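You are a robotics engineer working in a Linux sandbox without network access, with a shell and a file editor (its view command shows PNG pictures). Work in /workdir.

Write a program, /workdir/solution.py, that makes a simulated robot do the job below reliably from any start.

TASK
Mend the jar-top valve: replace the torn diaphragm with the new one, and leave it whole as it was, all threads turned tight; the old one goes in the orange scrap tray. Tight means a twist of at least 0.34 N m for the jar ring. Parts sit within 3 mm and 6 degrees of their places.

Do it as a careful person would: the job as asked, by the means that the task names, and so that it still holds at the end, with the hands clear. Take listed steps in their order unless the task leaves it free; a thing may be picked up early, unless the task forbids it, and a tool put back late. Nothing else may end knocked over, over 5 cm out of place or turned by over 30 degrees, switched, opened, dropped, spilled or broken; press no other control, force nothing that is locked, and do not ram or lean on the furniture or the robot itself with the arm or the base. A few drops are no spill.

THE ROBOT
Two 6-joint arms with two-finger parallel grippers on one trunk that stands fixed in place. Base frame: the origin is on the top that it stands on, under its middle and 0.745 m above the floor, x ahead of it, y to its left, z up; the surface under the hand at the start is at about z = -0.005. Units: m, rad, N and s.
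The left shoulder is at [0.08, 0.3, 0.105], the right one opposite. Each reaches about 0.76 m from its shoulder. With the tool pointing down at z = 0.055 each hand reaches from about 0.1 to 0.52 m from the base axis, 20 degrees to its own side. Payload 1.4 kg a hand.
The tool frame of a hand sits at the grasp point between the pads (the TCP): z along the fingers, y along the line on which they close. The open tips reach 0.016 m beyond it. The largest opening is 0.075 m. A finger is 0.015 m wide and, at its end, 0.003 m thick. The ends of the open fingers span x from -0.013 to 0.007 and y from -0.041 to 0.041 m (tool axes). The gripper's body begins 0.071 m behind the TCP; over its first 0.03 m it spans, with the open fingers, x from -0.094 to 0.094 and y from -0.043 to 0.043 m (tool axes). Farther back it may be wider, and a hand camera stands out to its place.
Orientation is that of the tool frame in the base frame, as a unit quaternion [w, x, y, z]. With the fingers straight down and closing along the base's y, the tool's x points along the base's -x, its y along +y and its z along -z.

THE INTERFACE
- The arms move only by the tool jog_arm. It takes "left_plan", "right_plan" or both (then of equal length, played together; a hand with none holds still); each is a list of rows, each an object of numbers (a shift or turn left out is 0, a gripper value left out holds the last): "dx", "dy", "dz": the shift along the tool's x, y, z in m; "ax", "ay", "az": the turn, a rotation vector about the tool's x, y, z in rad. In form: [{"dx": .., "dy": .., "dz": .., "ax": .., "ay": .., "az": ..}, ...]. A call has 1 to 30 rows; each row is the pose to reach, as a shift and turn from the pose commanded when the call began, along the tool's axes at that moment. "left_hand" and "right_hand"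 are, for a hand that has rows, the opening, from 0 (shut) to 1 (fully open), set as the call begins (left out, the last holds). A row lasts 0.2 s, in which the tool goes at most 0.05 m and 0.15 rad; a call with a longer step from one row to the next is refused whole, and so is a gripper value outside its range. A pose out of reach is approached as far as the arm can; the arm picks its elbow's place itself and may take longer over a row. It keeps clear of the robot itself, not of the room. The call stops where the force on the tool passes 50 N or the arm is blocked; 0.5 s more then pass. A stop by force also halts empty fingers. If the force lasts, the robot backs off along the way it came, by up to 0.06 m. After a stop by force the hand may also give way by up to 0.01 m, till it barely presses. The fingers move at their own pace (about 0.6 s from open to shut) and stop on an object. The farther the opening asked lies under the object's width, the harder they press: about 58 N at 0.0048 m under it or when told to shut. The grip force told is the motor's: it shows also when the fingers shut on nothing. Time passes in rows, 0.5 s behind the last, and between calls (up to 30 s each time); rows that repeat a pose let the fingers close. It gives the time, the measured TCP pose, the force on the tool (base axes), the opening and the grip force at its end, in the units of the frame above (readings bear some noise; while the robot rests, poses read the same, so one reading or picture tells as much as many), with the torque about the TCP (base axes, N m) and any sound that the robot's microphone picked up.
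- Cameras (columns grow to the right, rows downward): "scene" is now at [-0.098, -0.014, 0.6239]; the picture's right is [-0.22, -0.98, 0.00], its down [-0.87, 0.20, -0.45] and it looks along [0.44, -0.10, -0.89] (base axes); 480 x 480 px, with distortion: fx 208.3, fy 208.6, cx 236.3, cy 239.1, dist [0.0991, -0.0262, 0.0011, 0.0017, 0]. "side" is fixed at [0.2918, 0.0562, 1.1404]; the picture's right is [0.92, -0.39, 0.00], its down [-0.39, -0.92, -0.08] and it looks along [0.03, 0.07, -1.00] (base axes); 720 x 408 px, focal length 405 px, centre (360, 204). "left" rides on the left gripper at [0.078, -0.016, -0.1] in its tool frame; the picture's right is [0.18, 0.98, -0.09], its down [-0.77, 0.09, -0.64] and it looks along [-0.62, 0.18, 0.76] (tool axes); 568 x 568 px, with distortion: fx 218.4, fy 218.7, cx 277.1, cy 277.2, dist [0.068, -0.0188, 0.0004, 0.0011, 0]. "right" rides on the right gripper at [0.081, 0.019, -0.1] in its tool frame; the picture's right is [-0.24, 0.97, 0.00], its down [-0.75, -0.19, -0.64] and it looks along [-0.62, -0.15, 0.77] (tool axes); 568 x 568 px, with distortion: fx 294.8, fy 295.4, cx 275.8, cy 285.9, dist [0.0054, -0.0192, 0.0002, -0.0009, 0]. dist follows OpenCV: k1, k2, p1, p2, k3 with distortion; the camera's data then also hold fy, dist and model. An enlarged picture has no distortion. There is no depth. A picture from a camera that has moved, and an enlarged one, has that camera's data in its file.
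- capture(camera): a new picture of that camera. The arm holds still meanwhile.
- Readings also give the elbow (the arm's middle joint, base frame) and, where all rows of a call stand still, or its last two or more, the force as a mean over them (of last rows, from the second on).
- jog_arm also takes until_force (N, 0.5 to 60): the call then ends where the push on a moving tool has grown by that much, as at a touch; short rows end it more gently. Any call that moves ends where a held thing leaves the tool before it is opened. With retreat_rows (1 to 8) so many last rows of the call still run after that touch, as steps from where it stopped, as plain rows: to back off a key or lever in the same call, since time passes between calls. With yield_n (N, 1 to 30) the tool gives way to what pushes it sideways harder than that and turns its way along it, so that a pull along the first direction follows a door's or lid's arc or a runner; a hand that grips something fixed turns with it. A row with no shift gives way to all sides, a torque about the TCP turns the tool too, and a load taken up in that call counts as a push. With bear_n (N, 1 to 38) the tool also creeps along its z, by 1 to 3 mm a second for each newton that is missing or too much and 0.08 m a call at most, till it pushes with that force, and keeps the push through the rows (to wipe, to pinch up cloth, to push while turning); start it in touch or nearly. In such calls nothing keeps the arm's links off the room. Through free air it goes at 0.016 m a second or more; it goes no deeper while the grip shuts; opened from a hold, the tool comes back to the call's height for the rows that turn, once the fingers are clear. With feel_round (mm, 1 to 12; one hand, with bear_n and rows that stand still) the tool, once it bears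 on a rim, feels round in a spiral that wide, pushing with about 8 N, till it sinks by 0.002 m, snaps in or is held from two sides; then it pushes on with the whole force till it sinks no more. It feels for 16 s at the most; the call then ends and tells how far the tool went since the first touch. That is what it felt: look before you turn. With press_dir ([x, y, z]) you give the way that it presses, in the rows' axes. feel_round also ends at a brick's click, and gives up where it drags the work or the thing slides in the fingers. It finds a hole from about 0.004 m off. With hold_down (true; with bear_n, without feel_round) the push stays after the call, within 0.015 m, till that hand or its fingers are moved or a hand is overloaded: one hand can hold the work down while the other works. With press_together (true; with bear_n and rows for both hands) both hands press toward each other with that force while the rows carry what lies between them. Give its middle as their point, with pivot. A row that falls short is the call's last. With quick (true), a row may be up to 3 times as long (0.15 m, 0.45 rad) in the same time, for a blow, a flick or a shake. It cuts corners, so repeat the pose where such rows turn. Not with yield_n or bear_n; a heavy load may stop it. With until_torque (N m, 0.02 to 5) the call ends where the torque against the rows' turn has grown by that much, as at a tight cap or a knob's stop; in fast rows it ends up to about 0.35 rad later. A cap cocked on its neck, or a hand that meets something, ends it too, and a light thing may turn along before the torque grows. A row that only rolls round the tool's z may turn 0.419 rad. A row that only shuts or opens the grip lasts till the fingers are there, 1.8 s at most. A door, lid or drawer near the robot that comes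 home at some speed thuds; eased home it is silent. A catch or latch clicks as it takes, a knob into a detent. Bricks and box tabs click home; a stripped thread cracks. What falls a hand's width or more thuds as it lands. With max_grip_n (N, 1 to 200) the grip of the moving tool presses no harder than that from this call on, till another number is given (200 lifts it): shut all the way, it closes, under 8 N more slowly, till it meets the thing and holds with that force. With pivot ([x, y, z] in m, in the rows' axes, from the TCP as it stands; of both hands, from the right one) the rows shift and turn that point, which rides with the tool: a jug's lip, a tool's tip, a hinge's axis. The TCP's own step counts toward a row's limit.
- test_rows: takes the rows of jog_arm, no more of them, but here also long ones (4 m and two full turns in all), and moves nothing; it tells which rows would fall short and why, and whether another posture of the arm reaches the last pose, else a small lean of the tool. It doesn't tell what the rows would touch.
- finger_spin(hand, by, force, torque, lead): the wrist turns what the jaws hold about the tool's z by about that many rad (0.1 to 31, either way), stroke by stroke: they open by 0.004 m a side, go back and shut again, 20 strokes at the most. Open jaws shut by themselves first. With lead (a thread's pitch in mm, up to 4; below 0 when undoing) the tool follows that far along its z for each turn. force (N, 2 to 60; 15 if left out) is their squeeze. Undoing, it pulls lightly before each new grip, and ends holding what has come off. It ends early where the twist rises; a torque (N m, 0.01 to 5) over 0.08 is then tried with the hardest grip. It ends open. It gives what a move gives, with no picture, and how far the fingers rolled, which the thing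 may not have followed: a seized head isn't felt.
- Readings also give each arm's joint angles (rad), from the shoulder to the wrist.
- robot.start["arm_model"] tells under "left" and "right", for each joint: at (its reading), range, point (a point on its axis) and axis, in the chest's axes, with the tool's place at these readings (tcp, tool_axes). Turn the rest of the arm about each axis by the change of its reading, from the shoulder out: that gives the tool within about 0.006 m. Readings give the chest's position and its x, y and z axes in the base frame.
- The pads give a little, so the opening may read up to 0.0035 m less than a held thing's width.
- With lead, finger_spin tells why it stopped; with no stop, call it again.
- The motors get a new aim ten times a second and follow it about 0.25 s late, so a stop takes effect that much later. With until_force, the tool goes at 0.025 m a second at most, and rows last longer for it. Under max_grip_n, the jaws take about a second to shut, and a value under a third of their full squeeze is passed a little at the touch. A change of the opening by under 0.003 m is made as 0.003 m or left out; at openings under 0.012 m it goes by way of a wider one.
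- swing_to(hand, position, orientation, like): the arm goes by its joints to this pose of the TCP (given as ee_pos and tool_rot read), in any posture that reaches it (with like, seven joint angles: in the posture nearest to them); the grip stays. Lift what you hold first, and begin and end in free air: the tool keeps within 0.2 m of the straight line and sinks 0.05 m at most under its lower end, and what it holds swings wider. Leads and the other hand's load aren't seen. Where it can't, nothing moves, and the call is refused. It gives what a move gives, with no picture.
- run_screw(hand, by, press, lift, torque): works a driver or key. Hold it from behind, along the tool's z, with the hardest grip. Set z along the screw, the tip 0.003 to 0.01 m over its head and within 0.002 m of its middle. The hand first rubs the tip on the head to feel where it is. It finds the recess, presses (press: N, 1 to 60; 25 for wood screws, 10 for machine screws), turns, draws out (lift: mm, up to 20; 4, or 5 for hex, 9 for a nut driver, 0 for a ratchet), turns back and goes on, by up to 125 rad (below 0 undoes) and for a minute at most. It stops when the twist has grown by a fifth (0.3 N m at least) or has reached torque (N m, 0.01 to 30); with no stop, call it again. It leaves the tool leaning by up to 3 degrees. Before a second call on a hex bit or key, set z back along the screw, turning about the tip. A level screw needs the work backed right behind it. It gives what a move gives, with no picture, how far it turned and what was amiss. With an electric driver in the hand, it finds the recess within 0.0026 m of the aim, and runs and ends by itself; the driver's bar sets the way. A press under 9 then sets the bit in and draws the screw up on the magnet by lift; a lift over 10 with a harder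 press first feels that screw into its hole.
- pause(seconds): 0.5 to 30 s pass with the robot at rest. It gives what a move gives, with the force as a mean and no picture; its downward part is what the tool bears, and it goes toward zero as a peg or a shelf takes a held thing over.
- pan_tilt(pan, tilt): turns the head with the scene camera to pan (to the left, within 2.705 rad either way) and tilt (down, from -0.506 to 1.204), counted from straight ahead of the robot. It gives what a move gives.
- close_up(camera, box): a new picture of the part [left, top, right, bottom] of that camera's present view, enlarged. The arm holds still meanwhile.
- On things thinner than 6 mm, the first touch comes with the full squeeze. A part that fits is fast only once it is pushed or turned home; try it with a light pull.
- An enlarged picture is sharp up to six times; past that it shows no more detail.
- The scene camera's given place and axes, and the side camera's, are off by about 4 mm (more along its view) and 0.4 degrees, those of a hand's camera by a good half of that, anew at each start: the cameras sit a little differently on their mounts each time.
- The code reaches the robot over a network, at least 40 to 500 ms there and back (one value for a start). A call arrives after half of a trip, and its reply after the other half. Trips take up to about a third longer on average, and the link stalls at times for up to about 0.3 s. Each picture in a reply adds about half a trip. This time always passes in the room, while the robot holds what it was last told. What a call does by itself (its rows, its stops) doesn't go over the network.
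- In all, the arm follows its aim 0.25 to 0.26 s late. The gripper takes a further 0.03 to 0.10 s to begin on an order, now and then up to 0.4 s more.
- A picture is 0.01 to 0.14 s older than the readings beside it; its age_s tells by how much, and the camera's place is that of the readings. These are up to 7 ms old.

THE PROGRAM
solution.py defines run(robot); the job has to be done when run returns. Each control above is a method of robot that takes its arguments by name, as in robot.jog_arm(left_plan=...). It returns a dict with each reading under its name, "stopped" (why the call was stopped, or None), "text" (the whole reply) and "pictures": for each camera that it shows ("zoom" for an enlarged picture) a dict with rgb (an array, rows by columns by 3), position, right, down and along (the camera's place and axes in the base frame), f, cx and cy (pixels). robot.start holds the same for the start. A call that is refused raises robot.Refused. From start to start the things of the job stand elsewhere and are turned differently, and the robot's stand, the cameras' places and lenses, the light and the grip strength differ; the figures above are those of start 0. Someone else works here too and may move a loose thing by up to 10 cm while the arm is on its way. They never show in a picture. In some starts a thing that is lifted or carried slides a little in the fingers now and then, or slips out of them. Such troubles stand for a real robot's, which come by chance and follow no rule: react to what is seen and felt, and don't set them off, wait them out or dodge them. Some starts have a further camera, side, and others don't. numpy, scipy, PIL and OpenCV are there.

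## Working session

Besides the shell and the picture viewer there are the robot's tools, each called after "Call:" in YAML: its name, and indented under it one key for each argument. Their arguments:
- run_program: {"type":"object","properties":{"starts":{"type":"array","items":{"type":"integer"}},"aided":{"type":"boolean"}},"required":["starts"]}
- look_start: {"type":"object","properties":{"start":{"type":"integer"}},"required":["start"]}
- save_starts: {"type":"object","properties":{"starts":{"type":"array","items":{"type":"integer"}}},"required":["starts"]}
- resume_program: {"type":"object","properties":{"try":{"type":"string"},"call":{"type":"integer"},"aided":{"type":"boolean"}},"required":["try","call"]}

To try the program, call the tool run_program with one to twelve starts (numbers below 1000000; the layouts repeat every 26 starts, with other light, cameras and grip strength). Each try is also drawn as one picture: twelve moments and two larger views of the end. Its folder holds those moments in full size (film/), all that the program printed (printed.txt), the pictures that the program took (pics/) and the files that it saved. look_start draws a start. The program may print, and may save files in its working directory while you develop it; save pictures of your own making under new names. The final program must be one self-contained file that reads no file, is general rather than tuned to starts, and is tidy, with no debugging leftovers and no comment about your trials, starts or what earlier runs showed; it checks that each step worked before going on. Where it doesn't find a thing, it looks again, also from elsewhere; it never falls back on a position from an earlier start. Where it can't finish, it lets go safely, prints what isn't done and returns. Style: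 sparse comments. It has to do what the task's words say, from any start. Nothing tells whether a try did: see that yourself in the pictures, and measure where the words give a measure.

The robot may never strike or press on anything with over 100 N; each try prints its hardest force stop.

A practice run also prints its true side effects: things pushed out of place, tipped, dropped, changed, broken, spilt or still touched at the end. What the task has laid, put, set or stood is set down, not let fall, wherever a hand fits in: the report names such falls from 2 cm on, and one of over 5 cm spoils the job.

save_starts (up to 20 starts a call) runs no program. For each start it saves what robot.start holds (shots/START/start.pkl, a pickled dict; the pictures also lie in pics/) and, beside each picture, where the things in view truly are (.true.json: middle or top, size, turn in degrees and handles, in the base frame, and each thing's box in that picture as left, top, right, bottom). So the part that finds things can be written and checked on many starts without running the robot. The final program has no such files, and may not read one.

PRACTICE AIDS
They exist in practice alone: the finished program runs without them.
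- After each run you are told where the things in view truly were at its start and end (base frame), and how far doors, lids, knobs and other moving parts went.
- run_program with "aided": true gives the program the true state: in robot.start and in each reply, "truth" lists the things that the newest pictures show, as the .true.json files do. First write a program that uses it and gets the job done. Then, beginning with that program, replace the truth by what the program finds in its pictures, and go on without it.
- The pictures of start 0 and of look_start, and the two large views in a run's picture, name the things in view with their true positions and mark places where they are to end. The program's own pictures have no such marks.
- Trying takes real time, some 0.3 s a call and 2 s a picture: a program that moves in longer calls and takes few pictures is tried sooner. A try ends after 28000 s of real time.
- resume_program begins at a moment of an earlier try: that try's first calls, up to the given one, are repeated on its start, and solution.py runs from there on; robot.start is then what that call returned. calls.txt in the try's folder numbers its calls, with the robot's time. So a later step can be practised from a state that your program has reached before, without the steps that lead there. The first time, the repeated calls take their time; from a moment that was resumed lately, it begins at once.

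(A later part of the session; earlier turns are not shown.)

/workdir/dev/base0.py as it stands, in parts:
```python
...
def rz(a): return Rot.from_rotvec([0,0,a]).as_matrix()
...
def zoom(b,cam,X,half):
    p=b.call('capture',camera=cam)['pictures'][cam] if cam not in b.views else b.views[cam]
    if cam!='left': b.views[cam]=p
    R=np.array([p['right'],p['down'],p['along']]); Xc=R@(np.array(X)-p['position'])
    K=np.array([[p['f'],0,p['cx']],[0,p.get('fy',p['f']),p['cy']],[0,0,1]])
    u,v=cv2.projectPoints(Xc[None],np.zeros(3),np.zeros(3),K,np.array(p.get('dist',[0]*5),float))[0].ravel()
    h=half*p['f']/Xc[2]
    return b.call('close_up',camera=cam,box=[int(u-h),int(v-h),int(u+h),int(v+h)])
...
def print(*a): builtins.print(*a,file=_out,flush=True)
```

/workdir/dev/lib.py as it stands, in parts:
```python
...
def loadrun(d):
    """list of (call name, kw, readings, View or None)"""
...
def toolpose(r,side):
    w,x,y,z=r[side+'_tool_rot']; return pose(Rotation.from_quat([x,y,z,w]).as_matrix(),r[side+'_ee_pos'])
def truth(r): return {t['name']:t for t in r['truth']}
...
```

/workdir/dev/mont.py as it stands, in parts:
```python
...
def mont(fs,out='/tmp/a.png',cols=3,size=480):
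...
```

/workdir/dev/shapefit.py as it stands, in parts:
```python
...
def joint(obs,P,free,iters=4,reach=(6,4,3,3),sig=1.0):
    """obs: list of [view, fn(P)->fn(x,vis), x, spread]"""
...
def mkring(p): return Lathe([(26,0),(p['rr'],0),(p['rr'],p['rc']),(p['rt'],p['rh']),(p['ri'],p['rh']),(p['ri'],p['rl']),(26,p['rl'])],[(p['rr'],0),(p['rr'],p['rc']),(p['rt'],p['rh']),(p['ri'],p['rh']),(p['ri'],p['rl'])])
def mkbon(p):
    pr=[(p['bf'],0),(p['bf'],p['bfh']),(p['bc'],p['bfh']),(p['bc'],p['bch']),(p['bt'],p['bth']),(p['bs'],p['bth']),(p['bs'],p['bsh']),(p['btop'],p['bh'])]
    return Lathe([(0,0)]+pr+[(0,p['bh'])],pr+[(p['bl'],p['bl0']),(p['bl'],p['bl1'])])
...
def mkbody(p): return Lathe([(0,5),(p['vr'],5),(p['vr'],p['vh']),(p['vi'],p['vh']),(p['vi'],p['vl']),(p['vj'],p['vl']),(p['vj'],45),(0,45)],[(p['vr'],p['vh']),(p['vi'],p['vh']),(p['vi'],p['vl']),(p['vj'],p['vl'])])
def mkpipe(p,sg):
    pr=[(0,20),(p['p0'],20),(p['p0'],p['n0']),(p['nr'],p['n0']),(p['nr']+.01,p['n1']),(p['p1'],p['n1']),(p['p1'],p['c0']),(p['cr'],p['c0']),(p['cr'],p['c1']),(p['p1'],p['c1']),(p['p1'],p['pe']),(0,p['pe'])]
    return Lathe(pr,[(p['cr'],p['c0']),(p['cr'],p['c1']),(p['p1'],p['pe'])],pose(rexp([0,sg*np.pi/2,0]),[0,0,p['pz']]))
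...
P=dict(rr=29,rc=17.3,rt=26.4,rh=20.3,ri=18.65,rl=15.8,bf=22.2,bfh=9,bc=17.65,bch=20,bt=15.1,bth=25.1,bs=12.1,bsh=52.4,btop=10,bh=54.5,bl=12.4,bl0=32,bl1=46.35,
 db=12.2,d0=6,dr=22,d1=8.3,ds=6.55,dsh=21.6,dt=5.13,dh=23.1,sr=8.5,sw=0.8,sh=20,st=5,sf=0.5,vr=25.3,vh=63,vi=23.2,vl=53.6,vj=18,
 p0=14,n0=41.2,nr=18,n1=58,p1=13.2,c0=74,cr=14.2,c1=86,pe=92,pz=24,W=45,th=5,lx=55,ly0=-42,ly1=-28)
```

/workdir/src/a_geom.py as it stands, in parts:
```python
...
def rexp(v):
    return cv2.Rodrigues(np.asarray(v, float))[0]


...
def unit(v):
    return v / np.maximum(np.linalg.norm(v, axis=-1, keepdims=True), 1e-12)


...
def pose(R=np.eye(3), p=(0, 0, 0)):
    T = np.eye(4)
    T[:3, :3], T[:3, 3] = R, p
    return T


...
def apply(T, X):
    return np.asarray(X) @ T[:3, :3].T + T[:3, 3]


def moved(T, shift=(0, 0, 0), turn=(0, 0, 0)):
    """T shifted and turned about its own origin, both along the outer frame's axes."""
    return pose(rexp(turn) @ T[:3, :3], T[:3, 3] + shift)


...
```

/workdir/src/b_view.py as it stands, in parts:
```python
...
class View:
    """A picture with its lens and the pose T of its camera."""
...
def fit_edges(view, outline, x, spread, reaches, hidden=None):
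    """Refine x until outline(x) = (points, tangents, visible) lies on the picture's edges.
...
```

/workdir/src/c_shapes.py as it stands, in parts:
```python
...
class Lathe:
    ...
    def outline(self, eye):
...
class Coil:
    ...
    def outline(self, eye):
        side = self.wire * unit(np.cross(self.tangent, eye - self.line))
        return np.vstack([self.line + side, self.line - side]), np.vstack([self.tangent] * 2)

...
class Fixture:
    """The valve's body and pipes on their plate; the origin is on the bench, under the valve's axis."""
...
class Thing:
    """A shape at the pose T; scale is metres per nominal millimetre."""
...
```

```bash
cd /workdir; cat dev/e6.py; ls runs/009_start1/pics | head -80; cat dev/mont.py; python3 dev/mont.py 3 520 start0/pics/000_scene.png start0/pics/000_left.png $(ls runs/009_start1/pics/*left.png | sed -n '4p;6p;9p') $(ls runs/009_start1/pics/*zoom.png | sed -n 2p)
```

```text
def main(robot):
    b=Bot(robot); L=Arm(b,'left'); R=Arm(b,'right')
    c=np.array([0.353,0.129,0.053])
    az=np.arctan2(c[1]-0.3,c[0]-0.06)
    fix=rexp(np.radians([0.3,-0.8,0]))
    L.Rc=rexp(np.radians([0,-1.3,0]))@L.Rc
    def z(h): return np.r_[L.pc[:2],h]
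    def to(p,Rm=None,**kw):
        L.go(p,Rm,**kw); e=L.pose()[0]-p; e[2]=0; L.pc=L.pc+e; L.go(p)
    to([0.3535,0.131,0.10],fix@rz(az)@DOWN,hand=0.45)
    to([0.3535,0.131,0.075]); zoom(b,'left',c,0.035);zoom(b,'right',c,0.04)
    L.go(hand=0,max_grip_n=12,hold=4); L.show('grip'); zoom(b,'left',c,0.035);zoom(b,'right',c,0.04)
    L.go(z(0.11),step=0.006); L.show('up');zoom(b,'left',c+[0,0,0.03],0.035);zoom(b,'right',c+[0,0,0.02],0.04); tshow(b)
    L.go([0.27,0.20,0.10],step=0.01); L.go(z(0.023),step=0.01); L.show('down')
    L.go(hand=0.45,hold=2); L.go(z(0.05)); zoom(b,'left',z(0.005),0.03); tshow(b)
    L.go(z(0.1)); to([0.3535,0.131,0.10],hand=0.35)
    to([0.3535,0.131,0.071]); zoom(b,'left',c,0.035)
    L.go(hand=0,max_grip_n=20,hold=4); L.show('grip'); zoom(b,'left',c,0.035);zoom(b,'right',c,0.04)
    L.go(z(0.11),step=0.006); L.show('up');zoom(b,'left',c+[0,0,0.03],0.04);zoom(b,'right',c+[0,0,0.02],0.04); tshow(b)
    L.go(z(0.15),step=0.006); L.show('up');zoom(b,'left',c,0.035);zoom(b,'right',c+[0,0,0.075],0.04); tshow(b)
    for a in (0,1.57):
        L.go([0.33,0.10,0.15],fix@rz(a-1.57)@DOWN,step=0.01); L.show()
        zoom(b,'scene',[0.33,0.10,0.25],0.17); zoom(b,'side',[0.33,0.10,0.25],0.17)
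    zoom(b,'side',[0,0,0.0],0.2)
000_left.json
000_left.png
000_right.json
000_right.png
000_scene.json
000_scene.png
000_side.json
000_side.png
005_scene.json
005_scene.png
006_zoom.json
006_zoom.png
007_zoom.json
007_zoom.png
008_left.json
008_left.png
009_zoom.json
009_zoom.png
010_right.json
010_right.png
011_zoom.json
011_zoom.png
014_left.json
014_left.png
016_left.json
016_left.png
019_left.json
019_left.png
021_left.json
021_left.png
023_left.json
023_left.png
026_left.json
026_left.png
028_left.json
028_left.png
031_left.json
031_left.png
033_left.json
033_left.png
035_left.json
035_left.png
038_left.json
038_left.png
043_left.json
043_left.png
import sys,cv2,numpy as np,os
def mont(fs,out='/tmp/a.png',cols=3,size=480):
    ims=[]
    if os.path.exists(out): os.remove(out)
    for f in fs:
        im=cv2.imread(f) if isinstance(f,str) else f
        s=size/max(im.shape[:2]); im=cv2.resize(im,None,fx=s,fy=s,interpolation=cv2.INTER_AREA if s<1 else cv2.INTER_CUBIC)
        c=np.zeros((size,size,3),np.uint8); c[:im.shape[0],:im.shape[1]]=im[:size,:size]
        if isinstance(f,str): cv2.putText(c,os.path.basename(f)[:-4],(3,16),0,0.5,(0,255,255),1)
        ims.append(c)
    while len(ims)%cols: ims.append(np.zeros_like(ims[0]))
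    cv2.imwrite(out,np.vstack([np.hstack(ims[i:i+cols]) for i in range(0,len(ims),cols)]))
if __name__=='__main__':
    mont(sys.argv[3:],cols=int(sys.argv[1]),size=int(sys.argv[2]))
```

View /tmp/a.png

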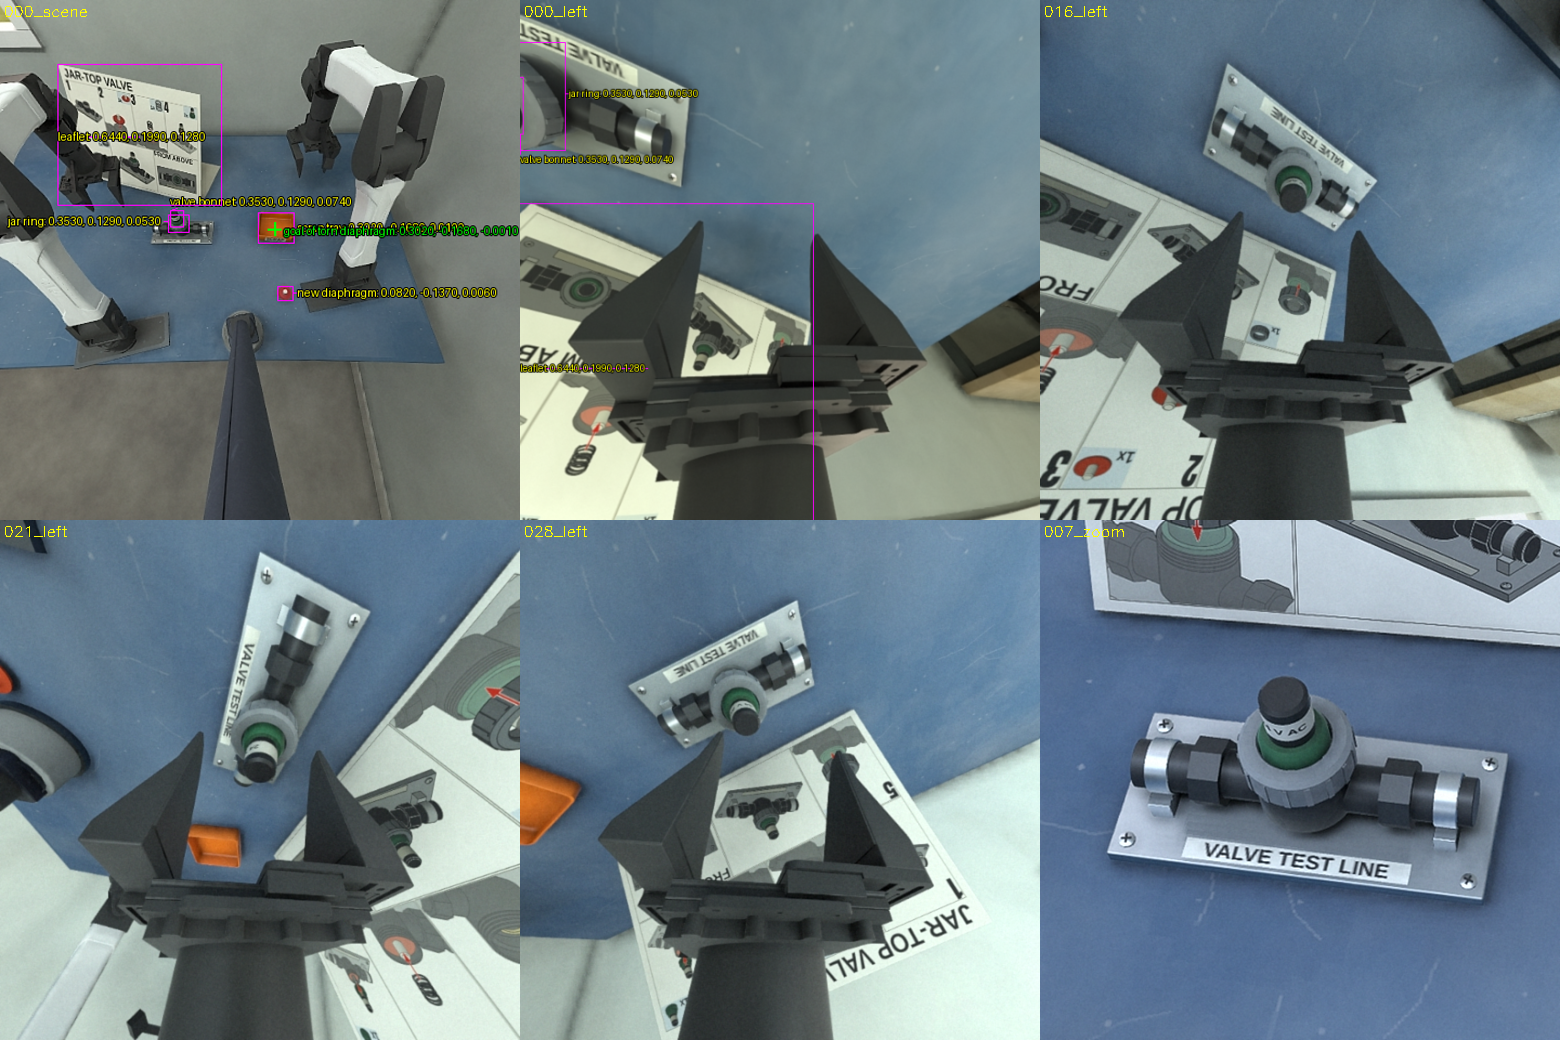

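```bash
cd /workdir; cat > /tmp/t4.py <<'E'
import sys; sys.path.insert(0,'dev')
from shapefit import *
P.update(L=100,W=44.83,lx=60,ly0=-41.9,ly1=-29.7,vr=25.5,p0=12.85,p1=12.85,c0=70.3,c1=82.2,cr=14.46,pe=90.2,pz=26,th=5.5,zr=51,bx=0,by=0)
class Asm:
    def __init__(s,p):
        s.fix=Fixture(p['L'],p['W'],p['th'],(p['lx'],p['ly0'],p['ly1']),[mkbody(p),mkpipe(p,1),mkpipe(p,-1)])
        s.bon=mkbon(p); s.bon.frame=pose(p=[p['bx'],p['by'],56.2]); s.ring=mkring(p); s.ring.frame=pose(p=[p['bx'],p['by'],p['zr']])
        s.fix.solids+= [s.bon,s.ring]
        X,t=s.fix.lines; k=np.r_[0:180,270:len(X)]; s.fix.lines=(X[k],t[k])
for d in sorted(glob.glob('runs/009_*'))[int(sys.argv[1])::2]:
    L,st=loadrun(d); t=truth(st); b=t['valve bonnet']; z0=t['leaflet']['foot_top_z'][0]
    s=(b['foot_top_z'][1]-z0)/110.7
    T0=pose(rz(np.radians(b['yaw'])),b['centre'][:2]+[z0])
    vs=[l[3] for l in L if l[0]=='capture' and l[1]['camera']=='left'][1:]
    sc=[l[3] for l in L if l[0]=='close_up'][1]
    obs=[]; Q=dict(P); Q['zr']=(t['jar ring']['foot_top_z'][0]-z0)/s
    for v in [sc]+vs[2:8]:
        def bind(sh,v=v,T0=T0,s=s):
            return lambda x,vis: Thing(sh.fix,moved(T0,x[:3],x[3:]),s).outline(v.eye,[] if vis else None)
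        sp=[.02]*3+([.01,.01,.03] if v is sc else [.1]*3)
        f=bind(Asm(Q))
        def g(x,vis):
            X,t,seen=f(x,vis)
            if vis: seen[180:]=False
            return X,t,seen
        x,q=fit_edges(v,g,np.zeros(6),sp,[40,20,10,5,3])
        obs.append([v,Asm,bind,x,sp])
    print(d,round(s*1e3,3),'f',vs[0].f[0],b['size'],t['jar ring']['size'],t['new diaphragm']['size'])
    joint(obs,Q,'L W th lx ly0 ly1 c0 c1 cr pe pz zr bx by'.split(),iters=5,reach=(8,5,3,3,2),sig=3)
E
(python3 /tmp/t4.py 0 > /tmp/o0 & python3 /tmp/t4.py 1 > /tmp/o1; wait); cat /tmp/o0 /tmp/o1 | sed 's/([0-9.]*)//g'
```

```text
runs/009_start1 0.939 f 217.9 [0.042, 0.042, 0.052] [0.056, 0.056, 0.019] [0.042, 0.042, 0.022]
L=100.69 W=45.12 th=6.90 lx=60.68 ly0=-42.36 ly1=-29.72 c0=70.78 c1=82.73 cr=14.45 pe=90.69 pz=27.47 zr=51.90 bx=0.31 by=-0.31 q [0.61 0.56 0.6  0.57 0.54 0.57 0.56]
runs/009_start14 1.03 f 300.4 [0.046, 0.046, 0.056] [0.061, 0.061, 0.021] [0.045, 0.045, 0.024]
L=100.70 W=45.09 th=7.13 lx=60.88 ly0=-42.21 ly1=-29.96 c0=70.91 c1=82.86 cr=14.63 pe=90.93 pz=27.82 zr=50.40 bx=0.22 by=-0.12 q [0.61 0.56 0.55 0.58 0.59 0.6  0.55]
runs/009_start2 0.939 f 270.1 [0.042, 0.042, 0.052] [0.056, 0.056, 0.019] [0.042, 0.042, 0.022]
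L=100.77 W=45.11 th=6.77 lx=60.85 ly0=-42.15 ly1=-29.91 c0=70.92 c1=82.78 cr=14.64 pe=90.86 pz=27.52 zr=50.35 bx=0.25 by=-0.25 q [0.58 0.57 0.58 0.59 0.6  0.62 0.6 ]
runs/009_start25 0.994 f 240.6 [0.044, 0.044, 0.055] [0.059, 0.059, 0.02] [0.044, 0.044, 0.023]
L=100.57 W=45.08 th=7.10 lx=60.75 ly0=-42.22 ly1=-29.91 c0=70.85 c1=82.75 cr=14.52 pe=90.86 pz=27.69 zr=50.64 bx=0.24 by=-0.33 q [0.6  0.57 0.57 0.62 0.56 0.61 0.6 ]
runs/009_start31 1.021 f 242.2 [0.046, 0.046, 0.056] [0.061, 0.061, 0.021] [0.045, 0.045, 0.024]
L=100.75 W=45.17 th=7.25 lx=60.82 ly0=-42.34 ly1=-29.95 c0=70.87 c1=82.88 cr=14.54 pe=90.93 pz=27.89 zr=50.51 bx=0.32 by=-0.20 q [0.64 0.59 0.57 0.61 0.51 0.61 0.61]
runs/009_start7 0.939 f 236.8 [0.042, 0.042, 0.051] [0.056, 0.056, 0.019] [0.041, 0.041, 0.022]
L=100.58 W=45.13 th=7.43 lx=60.71 ly0=-42.32 ly1=-29.78 c0=70.77 c1=82.71 cr=14.54 pe=90.69 pz=27.88 zr=50.76 bx=0.35 by=-0.33 q [0.61 0.57 0.59 0.6  0.56 0.57 0.59]
runs/009_start11 0.949 f 249.9 [0.042, 0.042, 0.052] [0.056, 0.056, 0.019] [0.042, 0.042, 0.022]
L=100.51 W=45.11 th=7.44 lx=60.64 ly0=-42.24 ly1=-29.69 c0=70.65 c1=82.65 cr=14.53 pe=90.58 pz=27.90 zr=50.77 bx=0.32 by=-0.21 q [0.6  0.55 0.57 0.59 0.56 0.59 0.55]
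runs/009_start18 1.039 f 235.0 [0.046, 0.046, 0.057] [0.062, 0.062, 0.021] [0.046, 0.046, 0.024]
L=100.57 W=45.13 th=7.63 lx=60.67 ly0=-42.27 ly1=-29.98 c0=70.87 c1=82.66 cr=14.61 pe=90.80 pz=28.09 zr=50.43 bx=0.30 by=-0.08 q [0.62 0.27 0.21 0.6  0.61 0.61 0.57]
runs/009_start20 0.949 f 240.8 [0.042, 0.042, 0.052] [0.056, 0.056, 0.019] [0.042, 0.042, 0.022]
L=100.51 W=45.02 th=7.06 lx=60.73 ly0=-43.07 ly1=-29.64 c0=70.72 c1=82.75 cr=14.18 pe=90.61 pz=27.89 zr=51.18 bx=0.44 by=-0.07 q [0.59 0.55 0.58 0.58 0.53 0.56 0.55]
runs/009_start30 1.048 f 250.7 [0.047, 0.047, 0.057] [0.062, 0.062, 0.021] [0.046, 0.046, 0.024]
L=100.77 W=45.22 th=6.93 lx=60.87 ly0=-42.07 ly1=-29.79 c0=70.89 c1=82.86 cr=14.53 pe=90.90 pz=27.50 zr=50.63 bx=0.34 by=-0.32 q [0.61 0.55 0.54 0.59 0.58 0.59 0.56]
runs/009_start4 1.048 f 209.8 [0.047, 0.047, 0.057] [0.062, 0.062, 0.021] [0.046, 0.046, 0.024]
L=100.75 W=45.19 th=6.96 lx=60.86 ly0=-42.09 ly1=-29.63 c0=70.80 c1=82.94 cr=14.44 pe=90.85 pz=27.55 zr=50.60 bx=0.41 by=-0.41 q [0.59 0.52 0.54 0.58 0.56 0.57 0.54]
runs/009_start8 0.958 f 245.3 [0.042, 0.042, 0.052] [0.057, 0.057, 0.019] [0.042, 0.042, 0.022]
L=100.50 W=45.09 th=7.37 lx=60.76 ly0=-42.21 ly1=-29.80 c0=70.75 c1=82.76 cr=14.45 pe=90.76 pz=27.91 zr=52.07 bx=0.44 by=-0.22 q [0.59 0.55 0.58 0.61 0.53 0.61 0.58]
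```

```bash
cd /workdir; cat > /tmp/t5.py <<'E'
import sys; sys.path.insert(0,'dev')
from shapefit import *
P.update(L=100.65,W=45.12,lx=60.8,ly0=-42.25,ly1=-29.8,vr=25.5,p0=12.9,p1=12.9,c0=70.8,c1=82.8,cr=14.53,pe=90.8,pz=27.75,th=7.15,zr=51,bx=0.3,by=-0.2)
class Asm:
    def __init__(s,p):
        s.fix=Fixture(p['L'],p['W'],p['th'],(p['lx'],p['ly0'],p['ly1']),[mkbody(p),mkpipe(p,1),mkpipe(p,-1)])
        s.bon=mkbon(p); s.bon.frame=pose(p=[p['bx'],p['by'],56.2]); s.ring=mkring(p); s.ring.frame=pose(p=[p['bx'],p['by'],p['zr']])
        s.fix.solids+= [s.bon,s.ring]
        X,t=s.fix.lines; k=np.r_[0:180,270:len(X)]; s.fix.lines=(X[k],t[k])
out={}
for d in sorted(glob.glob('runs/009_*')):
    L,st=loadrun(d); t=truth(st); b=t['valve bonnet']; z0=t['leaflet']['foot_top_z'][0]
    s=(b['foot_top_z'][1]-z0)/110.7
    T0=pose(rz(np.radians(b['yaw'])),b['centre'][:2]+[z0])
    ls=[l for l in L if l[0]=='capture' and l[1]['camera']=='left'][1:]
    Q=dict(P); Q['zr']=(t['jar ring']['foot_top_z'][0]-z0)/s; sh=Asm(Q); rows=[]
    for l in ls:
        v=l[3]
        f=lambda x,vis: Thing(sh.fix,moved(T0,x[:3],x[3:]),s).outline(v.eye,[] if vis else None)
        sp=[.02]*3+[.1]*3
        def g(x,vis):
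            X,t,seen=f(x,vis)
            if vis: seen[180:]=False
            return X,t,seen
        x,q=fit_edges(v,g,np.zeros(6),sp,[40,20,10,5])
        x,q=fit_edges(v,f,x,sp,[5,3,2])
        if q>0.45: rows.append((np.array(l[2]['left_joint angles']),toolpose(l[2],'left'),v.T,inv(v.T)@moved(T0,x[:3],x[3:]),q))
    out[d]=(rows,T0,s,st['arm_model'],st['chest position'],st['chest axes'])
    print(d,len(rows))
pickle.dump(out,open('/tmp/kin.pkl','wb'))
print(st['arm_model']['left'])
E
python3 /tmp/t5.py
```

```text
runs/009_start1 10
runs/009_start11 10
runs/009_start14 11
runs/009_start18 7
runs/009_start2 10
runs/009_start20 10
runs/009_start25 10
runs/009_start30 10
runs/009_start31 9
runs/009_start4 10
runs/009_start7 10
runs/009_start8 10
{'at': [0.00681, 0.4489, 0.0, 1.3165, 1.40656, 1.56835, 0.00698], 'range': [[-2.58309, 3.01942], [-1.53589, 2.05949], [0.0, 0.0], [0.03491, 3.05433], [-1.53589, 1.53589], [0.03491, 3.10669], [-2.05949, 2.05949]], 'point': [[0.06, 0.3, -0.0409], [0.08, 0.2998, 0.0], [0.08, 0.2998, 0.0], [0.1946, 0.2991, 0.2379], [0.4466, 0.2974, 0.2493], [0.4838, 0.2971, 0.1742], [0.4432, 0.2973, 0.1401]], 'axis': [[0.0, 0.0, -1.0], [0.0067, 1.0, 0.0], [0.0, 0.0, 0.0], [0.0067, 1.0, 0.0], [0.0067, 1.0, 0.0], [0.9995, -0.0067, -0.0304], [0.0304, 0.0023, 0.9995]], 'slides': [False, False, False, False, False, False, False], 'tcp': [0.3953, 0.297, 0.0105], 'tool_axes': [[-0.9995, -0.0003, 0.0304], [-0.0004, 1.0, -0.0023], [-0.0304, -0.0023, -0.9995]]}
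```

```bash
cd /workdir; cat > /tmp/t6.py <<'E'
import sys; sys.path.insert(0,'dev')
from lib import *
D=pickle.load(open('/tmp/kin.pkl','rb'))
I=[0,1,3,4,5,6]
def fk(m,q,cp):
    T=pose(p=cp); fr=[]
    for i,j in enumerate(I):
        a=unit(np.array(m['axis'][j])); p=np.array(m['point'][j]); fr.append((apply(T,p),T[:3,:3]@a))
        R=rexp(a*(q[i]-m['at'][j])); T=T@pose(R,p-R@p)
    return T@pose(np.array(m['tool_axes']).T,m['tcp']),fr
for d,(rows,T0,s,am,cp,ca) in D.items():
    m=am['left']
    e=np.array([np.r_[gap(fk(m,r[0][I],cp)[0],r[1])] for r in rows])
    def res(x,use):
        o=[]
        for q,Tt,Tc,M,_ in rows:
            q=q[I]; F,fr=fk(m,q,cp)
            com=[(fr[1][0]+fr[2][0])/2,(fr[2][0]+fr[3][0])/2,apply(F,[-0.04,0,-0.11])]; ms=[1.2,1.0,1.2]
            tau=np.array([sum(mm*np.cross(c-p,[0,0,-9.8])@a for k,(c,mm) in enumerate(zip(com,ms)) if k>=min(i-1,2)) for i,(p,a) in enumerate(fr)])
            dq=x[:6]*0.04+use*tau*np.r_[0,x[6:9]*[.005,.005,.02],0,0]
            C=fk(m,q+dq,cp)[0]@inv(F)@Tc@pose(rexp(x[9:12]*0.005),x[12:15]*0.002)
            M=M.copy(); M[:3,3]*=1+x[15]*0.01
            dp,dr=gap(moved(T0,x[16:19]*0.001,[0,0,x[19]*0.01]),C@M)
            o+=[dp/0.0005,dr/0.003]
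        return np.r_[np.concatenate(o),x]
    print(d,'fk-vs-read sd',e.std(0)*1e3,'mean',e.mean(0)*1e3)
    for use in (0,1):
        r=least_squares(res,np.zeros(20),args=(use,)); x=r.x; R=r.fun[:-20].reshape(-1,6)
        print('  ',use,'rms mm',np.sqrt((R[:,:3]**2).mean(0))*.5,'deg',np.sqrt((R[:,3:]**2).mean(0))*.172,'off',np.degrees(x[:6]*.04).round(1),'c',x[6:9].round(1),'cam',(x[12:15]*2).round(1),'k',x[15].round(2))
E
python3 /tmp/t6.py
```

```text
runs/009_start1 fk-vs-read sd [0.18 0.2  0.2  0.95 1.06 0.86] mean [-0.01 -0.23 -0.09  0.62  0.38 -0.08]
   0 rms mm [0.79 0.77 0.64] deg [0.13 0.17 0.09] off [-3.   1.1 -0.8  3.3 -2.6  0.6] c [-0.  0. -0.] cam [1.4 1.9 1.4] k 2.71
   1 rms mm [0.44 0.66 0.53] deg [0.13 0.1  0.09] off [-3.   1.5 -2.4  3.5 -2.6  0.5] c [-0.1  0.9  0.4] cam [1.4 0.1 3. ] k 2.67
runs/009_start11 fk-vs-read sd [0.13 0.19 0.17 1.08 0.84 1.05] mean [ 0.35  0.08 -0.03 -0.22 -0.1  -0.03]
   0 rms mm [0.61 0.47 1.  ] deg [0.18 0.15 0.12] off [ 0.9 -2.3  3.1 -5.  -0.2  2.4] c [0. 0. 0.] cam [-1.8  4.3 -4. ] k -1.63
   1 rms mm [0.62 0.54 0.67] deg [0.18 0.17 0.12] off [ 1.  -3.7  3.8 -5.1 -0.1  2.3] c [ 1.2 -0.2  0.7] cam [-1.7  4.1 -3.1] k -1.93
runs/009_start14 fk-vs-read sd [0.25 0.24 0.24 1.18 1.45 1.62] mean [-0.2  -0.06  0.   -0.12  0.42 -0.43]
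   0 rms mm [0.71 0.74 0.64] deg [0.17 0.18 0.14] off [-0.2  0.8 -0.5  2.   2.   0.3] c [-0. -0. -0.] cam [-1.6  3.4 -4.8] k 1.85
   1 rms mm [0.42 0.62 0.55] deg [0.16 0.11 0.14] off [-0.2  0.7 -2.1  2.1  2.1  0.2] c [0.1 1.2 0.4] cam [-1.7  2.1 -2.9] k 1.68
runs/009_start18 fk-vs-read sd [0.16 0.29 0.21 1.57 0.81 0.62] mean [ 0.14 -0.22  0.31  0.47  0.58 -0.65]
   0 rms mm [0.54 0.48 0.83] deg [0.21 0.25 0.14] off [ 1.9  0.  -0.1 -3.1  0.6 -0.5] c [-0.  0. -0.] cam [ 2.1 -2.6 -1.4] k -0.22
   1 rms mm [0.48 0.37 0.29] deg [0.11 0.13 0.1 ] off [ 2.2 -3.4  2.8 -4.3  1.   0.1] c [ 1.1 -0.7 -1.3] cam [ 1.9  0.2 -0.6] k -0.77
runs/009_start2 fk-vs-read sd [0.2  0.24 0.15 0.97 1.38 1.42] mean [-0.   -0.13  0.14 -0.22  0.22 -0.29]
   0 rms mm [0.43 0.45 0.58] deg [0.14 0.12 0.1 ] off [ 1.2 -0.3  0.8 -1.2  2.  -0.7] c [-0. -0.  0.] cam [1.1 2.  1.7] k 1.06
   1 rms mm [0.39 0.35 0.42] deg [0.14 0.11 0.1 ] off [ 1.2 -1.3  0.4 -1.2  2.  -0.8] c [0.5 0.4 0.3] cam [1.1 1.5 2.5] k 0.96
runs/009_start20 fk-vs-read sd [0.12 0.23 0.16 0.96 0.9  0.8 ] mean [-0.24  0.09  0.05  0.01  0.68  0.26]
   0 rms mm [0.94 0.71 0.75] deg [0.1  0.16 0.12] off [ 0.2  1.1 -1.6  3.2 -0.6 -3.1] c [-0.  0.  0.] cam [-0.3 -1.3 -1.6] k 2.03
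   1 rms mm [0.47 0.73 0.62] deg [0.1  0.09 0.12] off [ 0.2  1.7 -2.7  3.3 -0.6 -3.2] c [-0.4  0.6  0.4] cam [-0.4 -2.8  0.2] k 1.95
runs/009_start25 fk-vs-read sd [0.28 0.15 0.17 0.94 1.26 0.91] mean [ 0.1   0.07 -0.13 -0.08 -0.35  0.61]
   0 rms mm [0.71 0.7  0.58] deg [0.1  0.11 0.12] off [-0.1  0.6 -0.5  1.8  1.3 -0.8] c [-0.  0.  0.] cam [-0.8 -0.6 -4. ] k 1.76
   1 rms mm [0.48 0.51 0.42] deg [0.07 0.09 0.13] off [-0.   0.6 -2.8  2.3  1.3 -0.9] c [0.1 1.3 0.3] cam [-0.6 -2.4 -1.9] k 1.59
runs/009_start30 fk-vs-read sd [0.17 0.14 0.19 1.25 1.29 1.32] mean [-0.12 -0.17  0.07  0.34  0.1   0.29]
   0 rms mm [0.24 0.27 0.88] deg [0.12 0.1  0.12] off [ 3.  -1.9  2.3 -4.7  3.  -2.9] c [ 0. -0. -0.] cam [ 0.2  1.4 -1.4] k -0.32
   1 rms mm [0.31 0.34 0.37] deg [0.12 0.14 0.11] off [ 3.  -3.8  3.1 -4.8  3.1 -2.9] c [ 0.9 -0.2  0.3] cam [ 0.2  1.6 -1.3] k -0.43
runs/009_start31 fk-vs-read sd [0.25 0.21 0.19 0.92 0.86 0.68] mean [ 0.03  0.08  0.14  0.05 -0.12  0.34]
   0 rms mm [0.48 0.45 0.91] deg [0.16 0.13 0.13] off [ 1.  -0.9  0.9 -3.4 -0.6  0.8] c [-0. -0.  0.] cam [ 0.4  0.1 -2. ] k 0.28
   1 rms mm [0.63 0.47 0.33] deg [0.2  0.17 0.13] off [ 1.1 -3.   2.7 -3.8 -0.5  0.9] c [ 0.7 -0.5  0.4] cam [ 0.6  0.7 -1.5] k -0.04
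runs/009_start4 fk-vs-read sd [0.14 0.21 0.16 1.3  1.26 1.28] mean [ 0.12  0.2   0.12  0.37 -0.29  0.59]
   0 rms mm [0.28 0.33 0.94] deg [0.11 0.09 0.11] off [ 3.  -1.9  2.  -4.4  3.  -3. ] c [-0.  0.  0.] cam [ 1.   1.7 -2.9] k -0.19
   1 rms mm [0.37 0.4  0.42] deg [0.12 0.15 0.11] off [ 3.1 -3.7  3.2 -4.5  3.  -3. ] c [ 0.8 -0.5  0.5] cam [ 0.9  1.8 -2.5] k -0.3
runs/009_start7 fk-vs-read sd [0.2  0.25 0.23 0.97 1.09 0.89] mean [ 0.06 -0.12  0.19 -0.04 -0.65 -0.38]
   0 rms mm [0.33 0.32 0.56] deg [0.13 0.12 0.11] off [ 1.2 -0.3  0.7 -2.1  1.1 -2.3] c [ 0. -0. -0.] cam [ 0.8  0.  -2. ] k 0.21
   1 rms mm [0.39 0.24 0.35] deg [0.13 0.1  0.11] off [ 1.3 -1.5  0.6 -2.2  1.2 -2.3] c [0.5 0.4 0.2] cam [ 0.9 -0.  -1.2] k -0.01
runs/009_start8 fk-vs-read sd [0.11 0.25 0.18 0.78 1.14 0.98] mean [ 0.08  0.06 -0.09  0.24 -0.02 -0.95]
   0 rms mm [0.28 0.45 1.  ] deg [0.12 0.09 0.12] off [ 0.8 -1.5  1.8 -3.6  1.2  1.9] c [ 0. -0.  0.] cam [ 1.   1.4 -2.9] k -0.84
   1 rms mm [0.37 0.57 0.43] deg [0.13 0.18 0.12] off [ 0.9 -3.5  3.4 -3.9  1.3  1.9] c [ 0.8 -0.6  0.4] cam [ 1.1  1.8 -2.5] k -1.1
```

```bash
cd /workdir; cat > /tmp/t7.py <<'E'
exec(open('/tmp/t6.py').read().split('for d,')[0])
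for d,(rows,T0,s,am,cp,ca) in D.items():
    m=am['left']
    def res(x,use):
        o=[]
        for q,Tt,Tc,M,_ in rows:
            q=q[I]; F,fr=fk(m,q,cp)
            com=[(fr[1][0]+fr[2][0])/2,(fr[2][0]+fr[3][0])/2,apply(F,[-0.04,0,-0.11])]; ms=[1.2,1.0,1.2]
            tau=np.array([sum(mm*np.cross(c-p,[0,0,-9.8])@a for k,(c,mm) in enumerate(zip(com,ms)) if k>=min(i-1,2)) for i,(p,a) in enumerate(fr)])
            dq=x[:6]*0.04+tau*np.r_[0,x[6:9]*[.003,.003,.01],0,0]
            if use==1: dq=dq+x[20:26]*0.02*(q-[0,.4,1.3,1.4,1.57,0])
            F2,fr2=fk(m,q+dq,cp)
            if use==2:
                az=rz(-q[0]); F2=moved(F2,az@x[20:23]*0.01)
            C=F2@inv(F)@Tc@pose(rexp(x[9:12]*(0.04 if use==3 else 0.005)),x[12:15]*(0.006 if use==3 else 0.002))
            M=M.copy(); M[:3,3]*=1+x[15]*0.01
            dp,dr=gap(moved(T0,x[16:19]*(0.001 if use<4 else 0.02),[0,0,x[19]*0.01]),C@M)
            o+=[dp/0.0005,dr/0.003]
        return np.r_[np.concatenate(o),x]
    print(d)
    for use in (1,2,3,4):
        r=least_squares(res,np.zeros(26),args=(use,)); x=r.x; R=r.fun[:-26].reshape(-1,6)
        print('  ',use,int(r.cost),'off',np.degrees(x[:6]*.04).round(1),'c',x[6:9].round(1),'cam',(x[12:15]).round(1),'k',x[15].round(2),x[20:].round(1) if use<3 else x[9:12] if use==3 else x[16:19]*20)
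E
python3 /tmp/t7.py
```

```text
runs/009_start1
   1 37 off [-2.4  1.1 -2.4  3.5 -2.6  0.7] c [0.4 0.8 0.9] cam [0.7 0.4 1.2] k 2.6 [-0.7 -0.7  0.4  0.3  0.  -0. ]
   2 41 off [-3.3  0.2 -0.6  3.2 -2.5  0.4] c [0.3 0.5 1.3] cam [ 0.9 -0.3  1.6] k 2.85 [ 0.5 -0.2  0.2  0.   0.   0. ]
   3 43 off [-3.   1.6 -2.1  3.6 -2.6  0.4] c [-0.3  0.9  1. ] cam [ 0.2 -0.   0.5] k 2.57 [-0.1   0.1  -0.01]
   4 23 off [-1.1 -0.5  0.   3.3 -2.6  0.7] c [0.5 0.4 1. ] cam [0.7 0.9 1.5] k 1.59 [-14.28  -2.02   2.96]
runs/009_start11
   1 51 off [ 0.9 -2.8  4.6 -4.8 -0.1  2.2] c [0.5 0.3 1.1] cam [-0.8  1.4  0.2] k -2.96 [ 0.2  1.  -1.3 -1.3 -0.8 -0. ]
   2 56 off [ 0.5 -0.8  0.7 -4.6 -0.1  2.3] c [ 0.   0.6 -0. ] cam [-0.6  2.6 -1.8] k -2.35 [-1.  -0.3 -0.7  0.   0.   0. ]
   3 65 off [ 1.  -3.7  4.  -5.3 -0.2  1.6] c [ 1.8 -0.3  1.2] cam [-0.6  0.8 -0.7] k -1.85 [ 0.08  0.23 -0.22]
   4 23 off [ 0.1 -1.1  0.7 -4.5 -0.2  2.2] c [0.7 0.4 0.8] cam [-0.7  0.3 -1.6] k 0.35 [14.99 -2.31 -2.7 ]
runs/009_start14
   1 34 off [ 0.3  0.2 -2.8  2.6  2.   0.4] c [1.  1.6 0.7] cam [-0.8  0.8 -1.1] k 1.61 [-0.7 -0.7  0.3 -0.1 -0.2 -0.1]
   2 38 off [-0.5 -0.4 -0.   1.5  2.2  0.1] c [0.6 0.9 1.5] cam [-0.7  0.4 -1.1] k 2.09 [ 0.5 -0.2  0.6  0.   0.   0. ]
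   3 44 off [-0.2  0.8 -1.5  2.1  2.1  0.5] c [0.1 1.2 0.9] cam [-0.2  0.4 -0.6] k 1.8 [-0.03 -0.01  0.16]
   4 26 off [ 0.6 -0.8 -0.1  1.7  2.1  0.4] c [0.8 1.2 1.2] cam [-0.7  1.3 -1.2] k 1.08 [-9.69  1.09 -1.45]
runs/009_start18
   1 18 off [ 1.8 -2.   2.4 -4.1  1.  -0.2] c [ 0.4 -0.3 -0.7] cam [ 0.9 -0.5  0.7] k -0.93 [ 0.3  1.3 -0.3 -0.1 -0.5  0. ]
   2 17 off [ 1.6 -1.3  0.2 -3.6  1.  -0.3] c [ 1.2 -0.5 -0.4] cam [ 0.7  1.  -0. ] k -1.67 [-0.9 -0.4 -0.5  0.   0.   0. ]
   3 25 off [ 2.1 -3.2  2.2 -4.1  0.9 -0.2] c [ 1.7 -0.7 -1.4] cam [ 0.2 -0.1 -0.1] k -0.69 [-0.04  0.25  0.1 ]
   4 8 off [ 0.2 -0.9 -0.4 -3.4  1.1 -0.7] c [ 1.  -0.2 -0.3] cam [ 0.9 -0.2  0.3] k -0.13 [17.61  1.06 -0.04]
runs/009_start2
   1 17 off [ 1.4 -0.9  0.2 -1.   2.  -0.7] c [0.6 0.4 0.5] cam [0.5 0.5 1.6] k 0.88 [-0.3  0.1  0.1 -0.2 -0.2 -0.1]
   2 18 off [ 1.1  0.1 -0.2 -1.3  2.1 -0.8] c [0.2 0.7 0.4] cam [0.6 0.8 1.2] k 0.93 [-0.4 -0.1  0.1  0.   0.   0. ]
   3 18 off [ 1.2 -1.2  0.7 -1.2  2.1 -0.7] c [0.7 0.4 0.7] cam [0.2 0.3 0.5] k 0.89 [ 0.02 -0.06 -0.04]
   4 18 off [ 0.6 -1.   0.7 -1.3  2.1 -0.8] c [0.7 0.4 0.7] cam [0.6 0.6 1.3] k 1.08 [ 2.07  2.62 -1.3 ]
runs/009_start20
   1 29 off [ 0.2  1.4 -3.6  3.4 -0.7 -3. ] c [0.3 0.6 0.8] cam [-0.1 -1.  -0.8] k 2.38 [-1.  -0.7  1.   0.7  0.3 -0.1]
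   2 48 off [ 0.1  0.8 -1.2  2.9 -0.6 -3.3] c [-0.1  0.5  1.4] cam [-0.1 -1.9  0.3] k 2.29 [ 0.4 -0.1  0.5  0.   0.   0. ]
   3 50 off [ 0.2  1.8 -2.5  3.4 -0.6 -2. ] c [-0.7  0.7  0.9] cam [ 0.4 -0.5  0.1] k 1.97 [ 0.04 -0.33  0.43]
   4 15 off [-0.3 -0.8  0.3  2.8 -0.6 -3.1] c [0.5 0.2 1.2] cam [-0.2 -0.2  0.1] k 0.35 [-13.19   2.75   2.13]
runs/009_start25
   1 22 off [ 0.5  0.5 -2.3  2.1  1.3 -0.8] c [0.6 1.3 0.6] cam [-0.4 -0.5 -1.4] k 1.23 [-0.9 -0.7  0.   0.1  0.1  0. ]
   2 25 off [ 0.  -0.7 -0.5  1.8  1.3 -0.9] c [0.6 0.9 1.3] cam [-0.2 -1.8 -0.9] k 2.12 [0.6 0.1 0.4 0.  0.  0. ]
   3 29 off [-0.   0.8 -2.3  2.3  1.3 -0.3] c [0.1 1.4 0.9] cam [ 0.1 -0.4 -0.4] k 1.69 [ 0.03 -0.2   0.23]
   4 16 off [ 0.1 -1.1 -0.4  2.   1.3 -0.8] c [0.8 0.8 0.9] cam [-0.3 -0.8 -1. ] k 1.12 [-7.94  3.1   0.98]
runs/009_start30
   1 27 off [ 3.  -2.8  2.9 -4.5  3.1 -3. ] c [0.4 0.2 0.5] cam [0.1 0.1 0.5] k -0.78 [ 0.1  0.8 -0.4 -0.5 -0.6 -0.1]
   2 23 off [ 2.8 -0.4  0.1 -4.4  3.1 -2.9] c [ 0.   0.6 -0.3] cam [ 0.2  1.4 -0.9] k -0.87 [-1.1 -0.1 -0.3  0.   0.   0. ]
   3 33 off [ 3.  -3.7  3.1 -4.9  3.1 -1.9] c [ 1.4 -0.2  0.5] cam [ 0.4  0.3 -0.3] k -0.39 [ 0.06 -0.29  0.35]
   4 14 off [ 1.  -1.7  1.  -4.4  3.1 -3.1] c [0.7 0.3 0.4] cam [ 0.1  0.1 -0.7] k 0.52 [13.31  6.34 -1.3 ]
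runs/009_start31
   1 30 off [ 0.9 -2.2  2.8 -3.9 -0.5  0.7] c [ 0.  -0.2  0.5] cam [ 0.5 -0.5  0.6] k -0.69 [ 0.3  0.6 -0.9 -0.9 -0.7 -0.2]
   2 24 off [ 0.9  0.3 -1.4 -2.9 -0.5  0.9] c [ 0.1  0.6 -0.2] cam [ 0.3  1.4 -1. ] k -1.03 [-1.2 -0.2 -0.7  0.   0.   0. ]
   3 45 off [ 1.1 -3.   2.4 -3.9 -0.5  0.5] c [ 1.2 -0.6  0.6] cam [-0.   0.1 -0.3] k 0.04 [ 0.01  0.12 -0.12]
   4 12 off [-0.2 -0.3 -0.7 -3.1 -0.4  0.5] c [0.2 0.3 0.5] cam [ 0.3 -0.2 -0.8] k 0.67 [15.15 -0.77  0.67]
runs/009_start4
   1 30 off [ 3.  -2.7  2.7 -4.2  3.  -3.1] c [ 0.2 -0.1  0.8] cam [0.4 0.1 0.1] k -0.74 [ 0.1  0.9 -0.4 -0.5 -0.8 -0.1]
   2 25 off [ 2.8 -0.1 -0.3 -4.1  3.  -3. ] c [-0.1  0.4 -0.2] cam [ 0.5  1.6 -1.6] k -0.77 [-1.2 -0.1 -0.4  0.   0.   0. ]
   3 37 off [ 3.1 -3.6  3.  -4.6  3.  -2.1] c [ 1.4 -0.5  0.7] cam [ 0.5  0.4 -0.5] k -0.21 [ 0.01 -0.28  0.28]
   4 16 off [ 0.9 -1.6  0.7 -4.1  3.  -3.3] c [0.6 0.  0.5] cam [ 0.5  0.4 -1.5] k 0.64 [14.11  6.8  -0.64]
runs/009_start7
   1 15 off [ 1.2 -1.3  0.8 -2.1  1.2 -2.4] c [0.5 0.5 0.2] cam [ 0.5 -0.4  0.1] k -0.27 [ 0.   0.1 -0.4 -0.5 -0.4 -0.1]
   2 16 off [ 1.  -0.4  0.  -2.3  1.2 -2.3] c [0.4 0.7 0.2] cam [ 0.5  0.2 -0.7] k -0.22 [-0.4 -0.2  0.   0.   0.   0. ]
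   3 17 off [ 1.2 -1.5  0.9 -2.3  1.2 -1.5] c [0.8 0.4 0.4] cam [ 0.4  0.  -0.3] k 0.07 [ 0.05 -0.2   0.29]
   4 13 off [-0.  -0.5 -0.  -2.2  1.2 -2.5] c [0.4 0.7 0.4] cam [ 0.5 -0.3 -0.6] k 0.41 [ 8.89  3.47 -1.92]
runs/009_start8
   1 30 off [ 0.8 -2.5  3.1 -3.6  1.3  1.8] c [ 0.1 -0.1  0.7] cam [ 0.4 -0.1  0.3] k -1.66 [ 0.1  0.9 -0.7 -0.7 -0.8 -0.1]
   2 25 off [ 0.8  0.2 -0.8 -3.2  1.2  2. ] c [-0.1  0.6 -0.2] cam [ 0.6  1.8 -1.6] k -1.64 [-1.3  0.  -0.5  0.   0.   0. ]
   3 41 off [ 0.9 -3.5  3.2 -4.   1.3  1.2] c [ 1.4 -0.6  0.7] cam [-0.   0.4 -0.5] k -0.97 [ 0.14  0.19 -0.24]
   4 13 off [-0.2 -0.7  0.1 -3.3  1.3  1.6] c [0.3 0.1 0.5] cam [ 0.5  0.1 -1.4] k 0.1 [14.02  2.65 -1.33]
```

```bash
cd /workdir; cat > /tmp/t8.py <<'E'
import sys; sys.path.insert(0,'dev')
from lib import *
for side in ('left','right'):
    A=[]
    for i in range(40):
        st=pickle.load(open(f'shots/{i}/start.pkl','rb')); v=View(st['pictures'][side]); C=inv(toolpose(st,side))@v.T
        A.append(np.r_[C[:3,3]*1e3,C[:3,2],v.f[0],v.width,v.height])
    A=np.array(A); print(side,A.min(0),A.max(0))
A=np.array([np.r_[View(p).eye*1e3,p['f'],p['rgb'].shape[:2]] for i in range(40) for p in [pickle.load(open(f'shots/{i}/start.pkl','rb'))['pictures']['scene']]]); print(A.min(0),A.max(0))
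mont(['runs/009_start1/pics/009_zoom.png','runs/009_start1/pics/011_zoom.png','runs/009_start14/pics/009_zoom.png','runs/009_start1/pics/008_left.png','runs/009_start1/pics/010_right.png',sorted(glob.glob('runs/010_start0/pics/19*zoom.png'))[0]],cols=3,size=520)
E
python3 /tmp/t8.py; ls runs/010_start0/pics/*.png | tail -22 | xargs -n1 basename | tr '\n' ' '
```

```text
left [  75.14  -23.41 -101.77   -0.71    0.06    0.7   196.1   568.    568.  ] [ 88.39 -10.6  -95.58  -0.58   0.2    0.8  300.4  568.   568.  ]
right [  72.76   10.82 -100.21   -0.7    -0.2     0.7   202.7   568.    568.  ] [ 87.21  22.36 -94.09  -0.57  -0.06   0.8  294.8  568.   568.  ]
[-104.2  -29.4  618.1  173.9  480.   480. ] [-79.   25.2 647.1 254.7 480.  480. ]
160_zoom.png 161_zoom.png 167_left.png 168_zoom.png 174_left.png 175_zoom.png 178_left.png 179_zoom.png 180_zoom.png 182_left.png 183_zoom.png 184_zoom.png 186_left.png 187_zoom.png 188_zoom.png 191_scene.png 192_zoom.png 193_side.png 194_zoom.png 196_zoom.png 197_zoom.png 198_zoom.png [ WARN:0@0.290] global loadsave.cpp:275 findDecoder imread_('runs/009_start14/pics/009_zoom.png'): can't open/read file: check file path/integrity
Traceback (most recent call last):
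  File "/tmp/t8.py", line 10, in <module>
    mont(['runs/009_start1/pics/009_zoom.png','runs/009_start1/pics/011_zoom.png','runs/009_start14/pics/009_zoom.png','runs/009_start1/pics/008_left.png','runs/009_start1/pics/010_right.png',sorted(glob.glob('runs/010_start0/pics/19*zoom.png'))[0]],cols=3,size=520)
    ~~~~^^^^^^^^^^^^^^^^^^^^^^^^^^^^^^^^^^^^^^^^^^^^^^^^^^^^^^^^^^^^^^^^^^^^^^^^^^^^^^^^^^^^^^^^^^^^^^^^^^^^^^^^^^^^^^^^^^^^^^^^^^^^^^^^^^^^^^^^^^^^^^^^^^^^^^^^^^^^^^^^^^^^^^^^^^^^^^^^^^^^^^^^^^^^^^^^^^^^^^^^^^^^^^^^^^^^^^^^^^^^^^^^^^^^^^^^^^^^^^^^^^^^^^^^^^^^^^^^^^
  File "/workdir/dev/mont.py", line 7, in mont
    s=size/max(im.shape[:2]); im=cv2.resize(im,None,fx=s,fy=s,interpolation=cv2.INTER_AREA if s<1 else cv2.INTER_CUBIC)
               ^^^^^^^^
AttributeError: 'NoneType' object has no attribute 'shape'
```

```bash
cd /workdir; python3 dev/mont.py 3 520 runs/009_start1/pics/{009_zoom,011_zoom,010_right}.png runs/010_start0/pics/{192_zoom,196_zoom,182_left}.png
```

```text
(no output)
```

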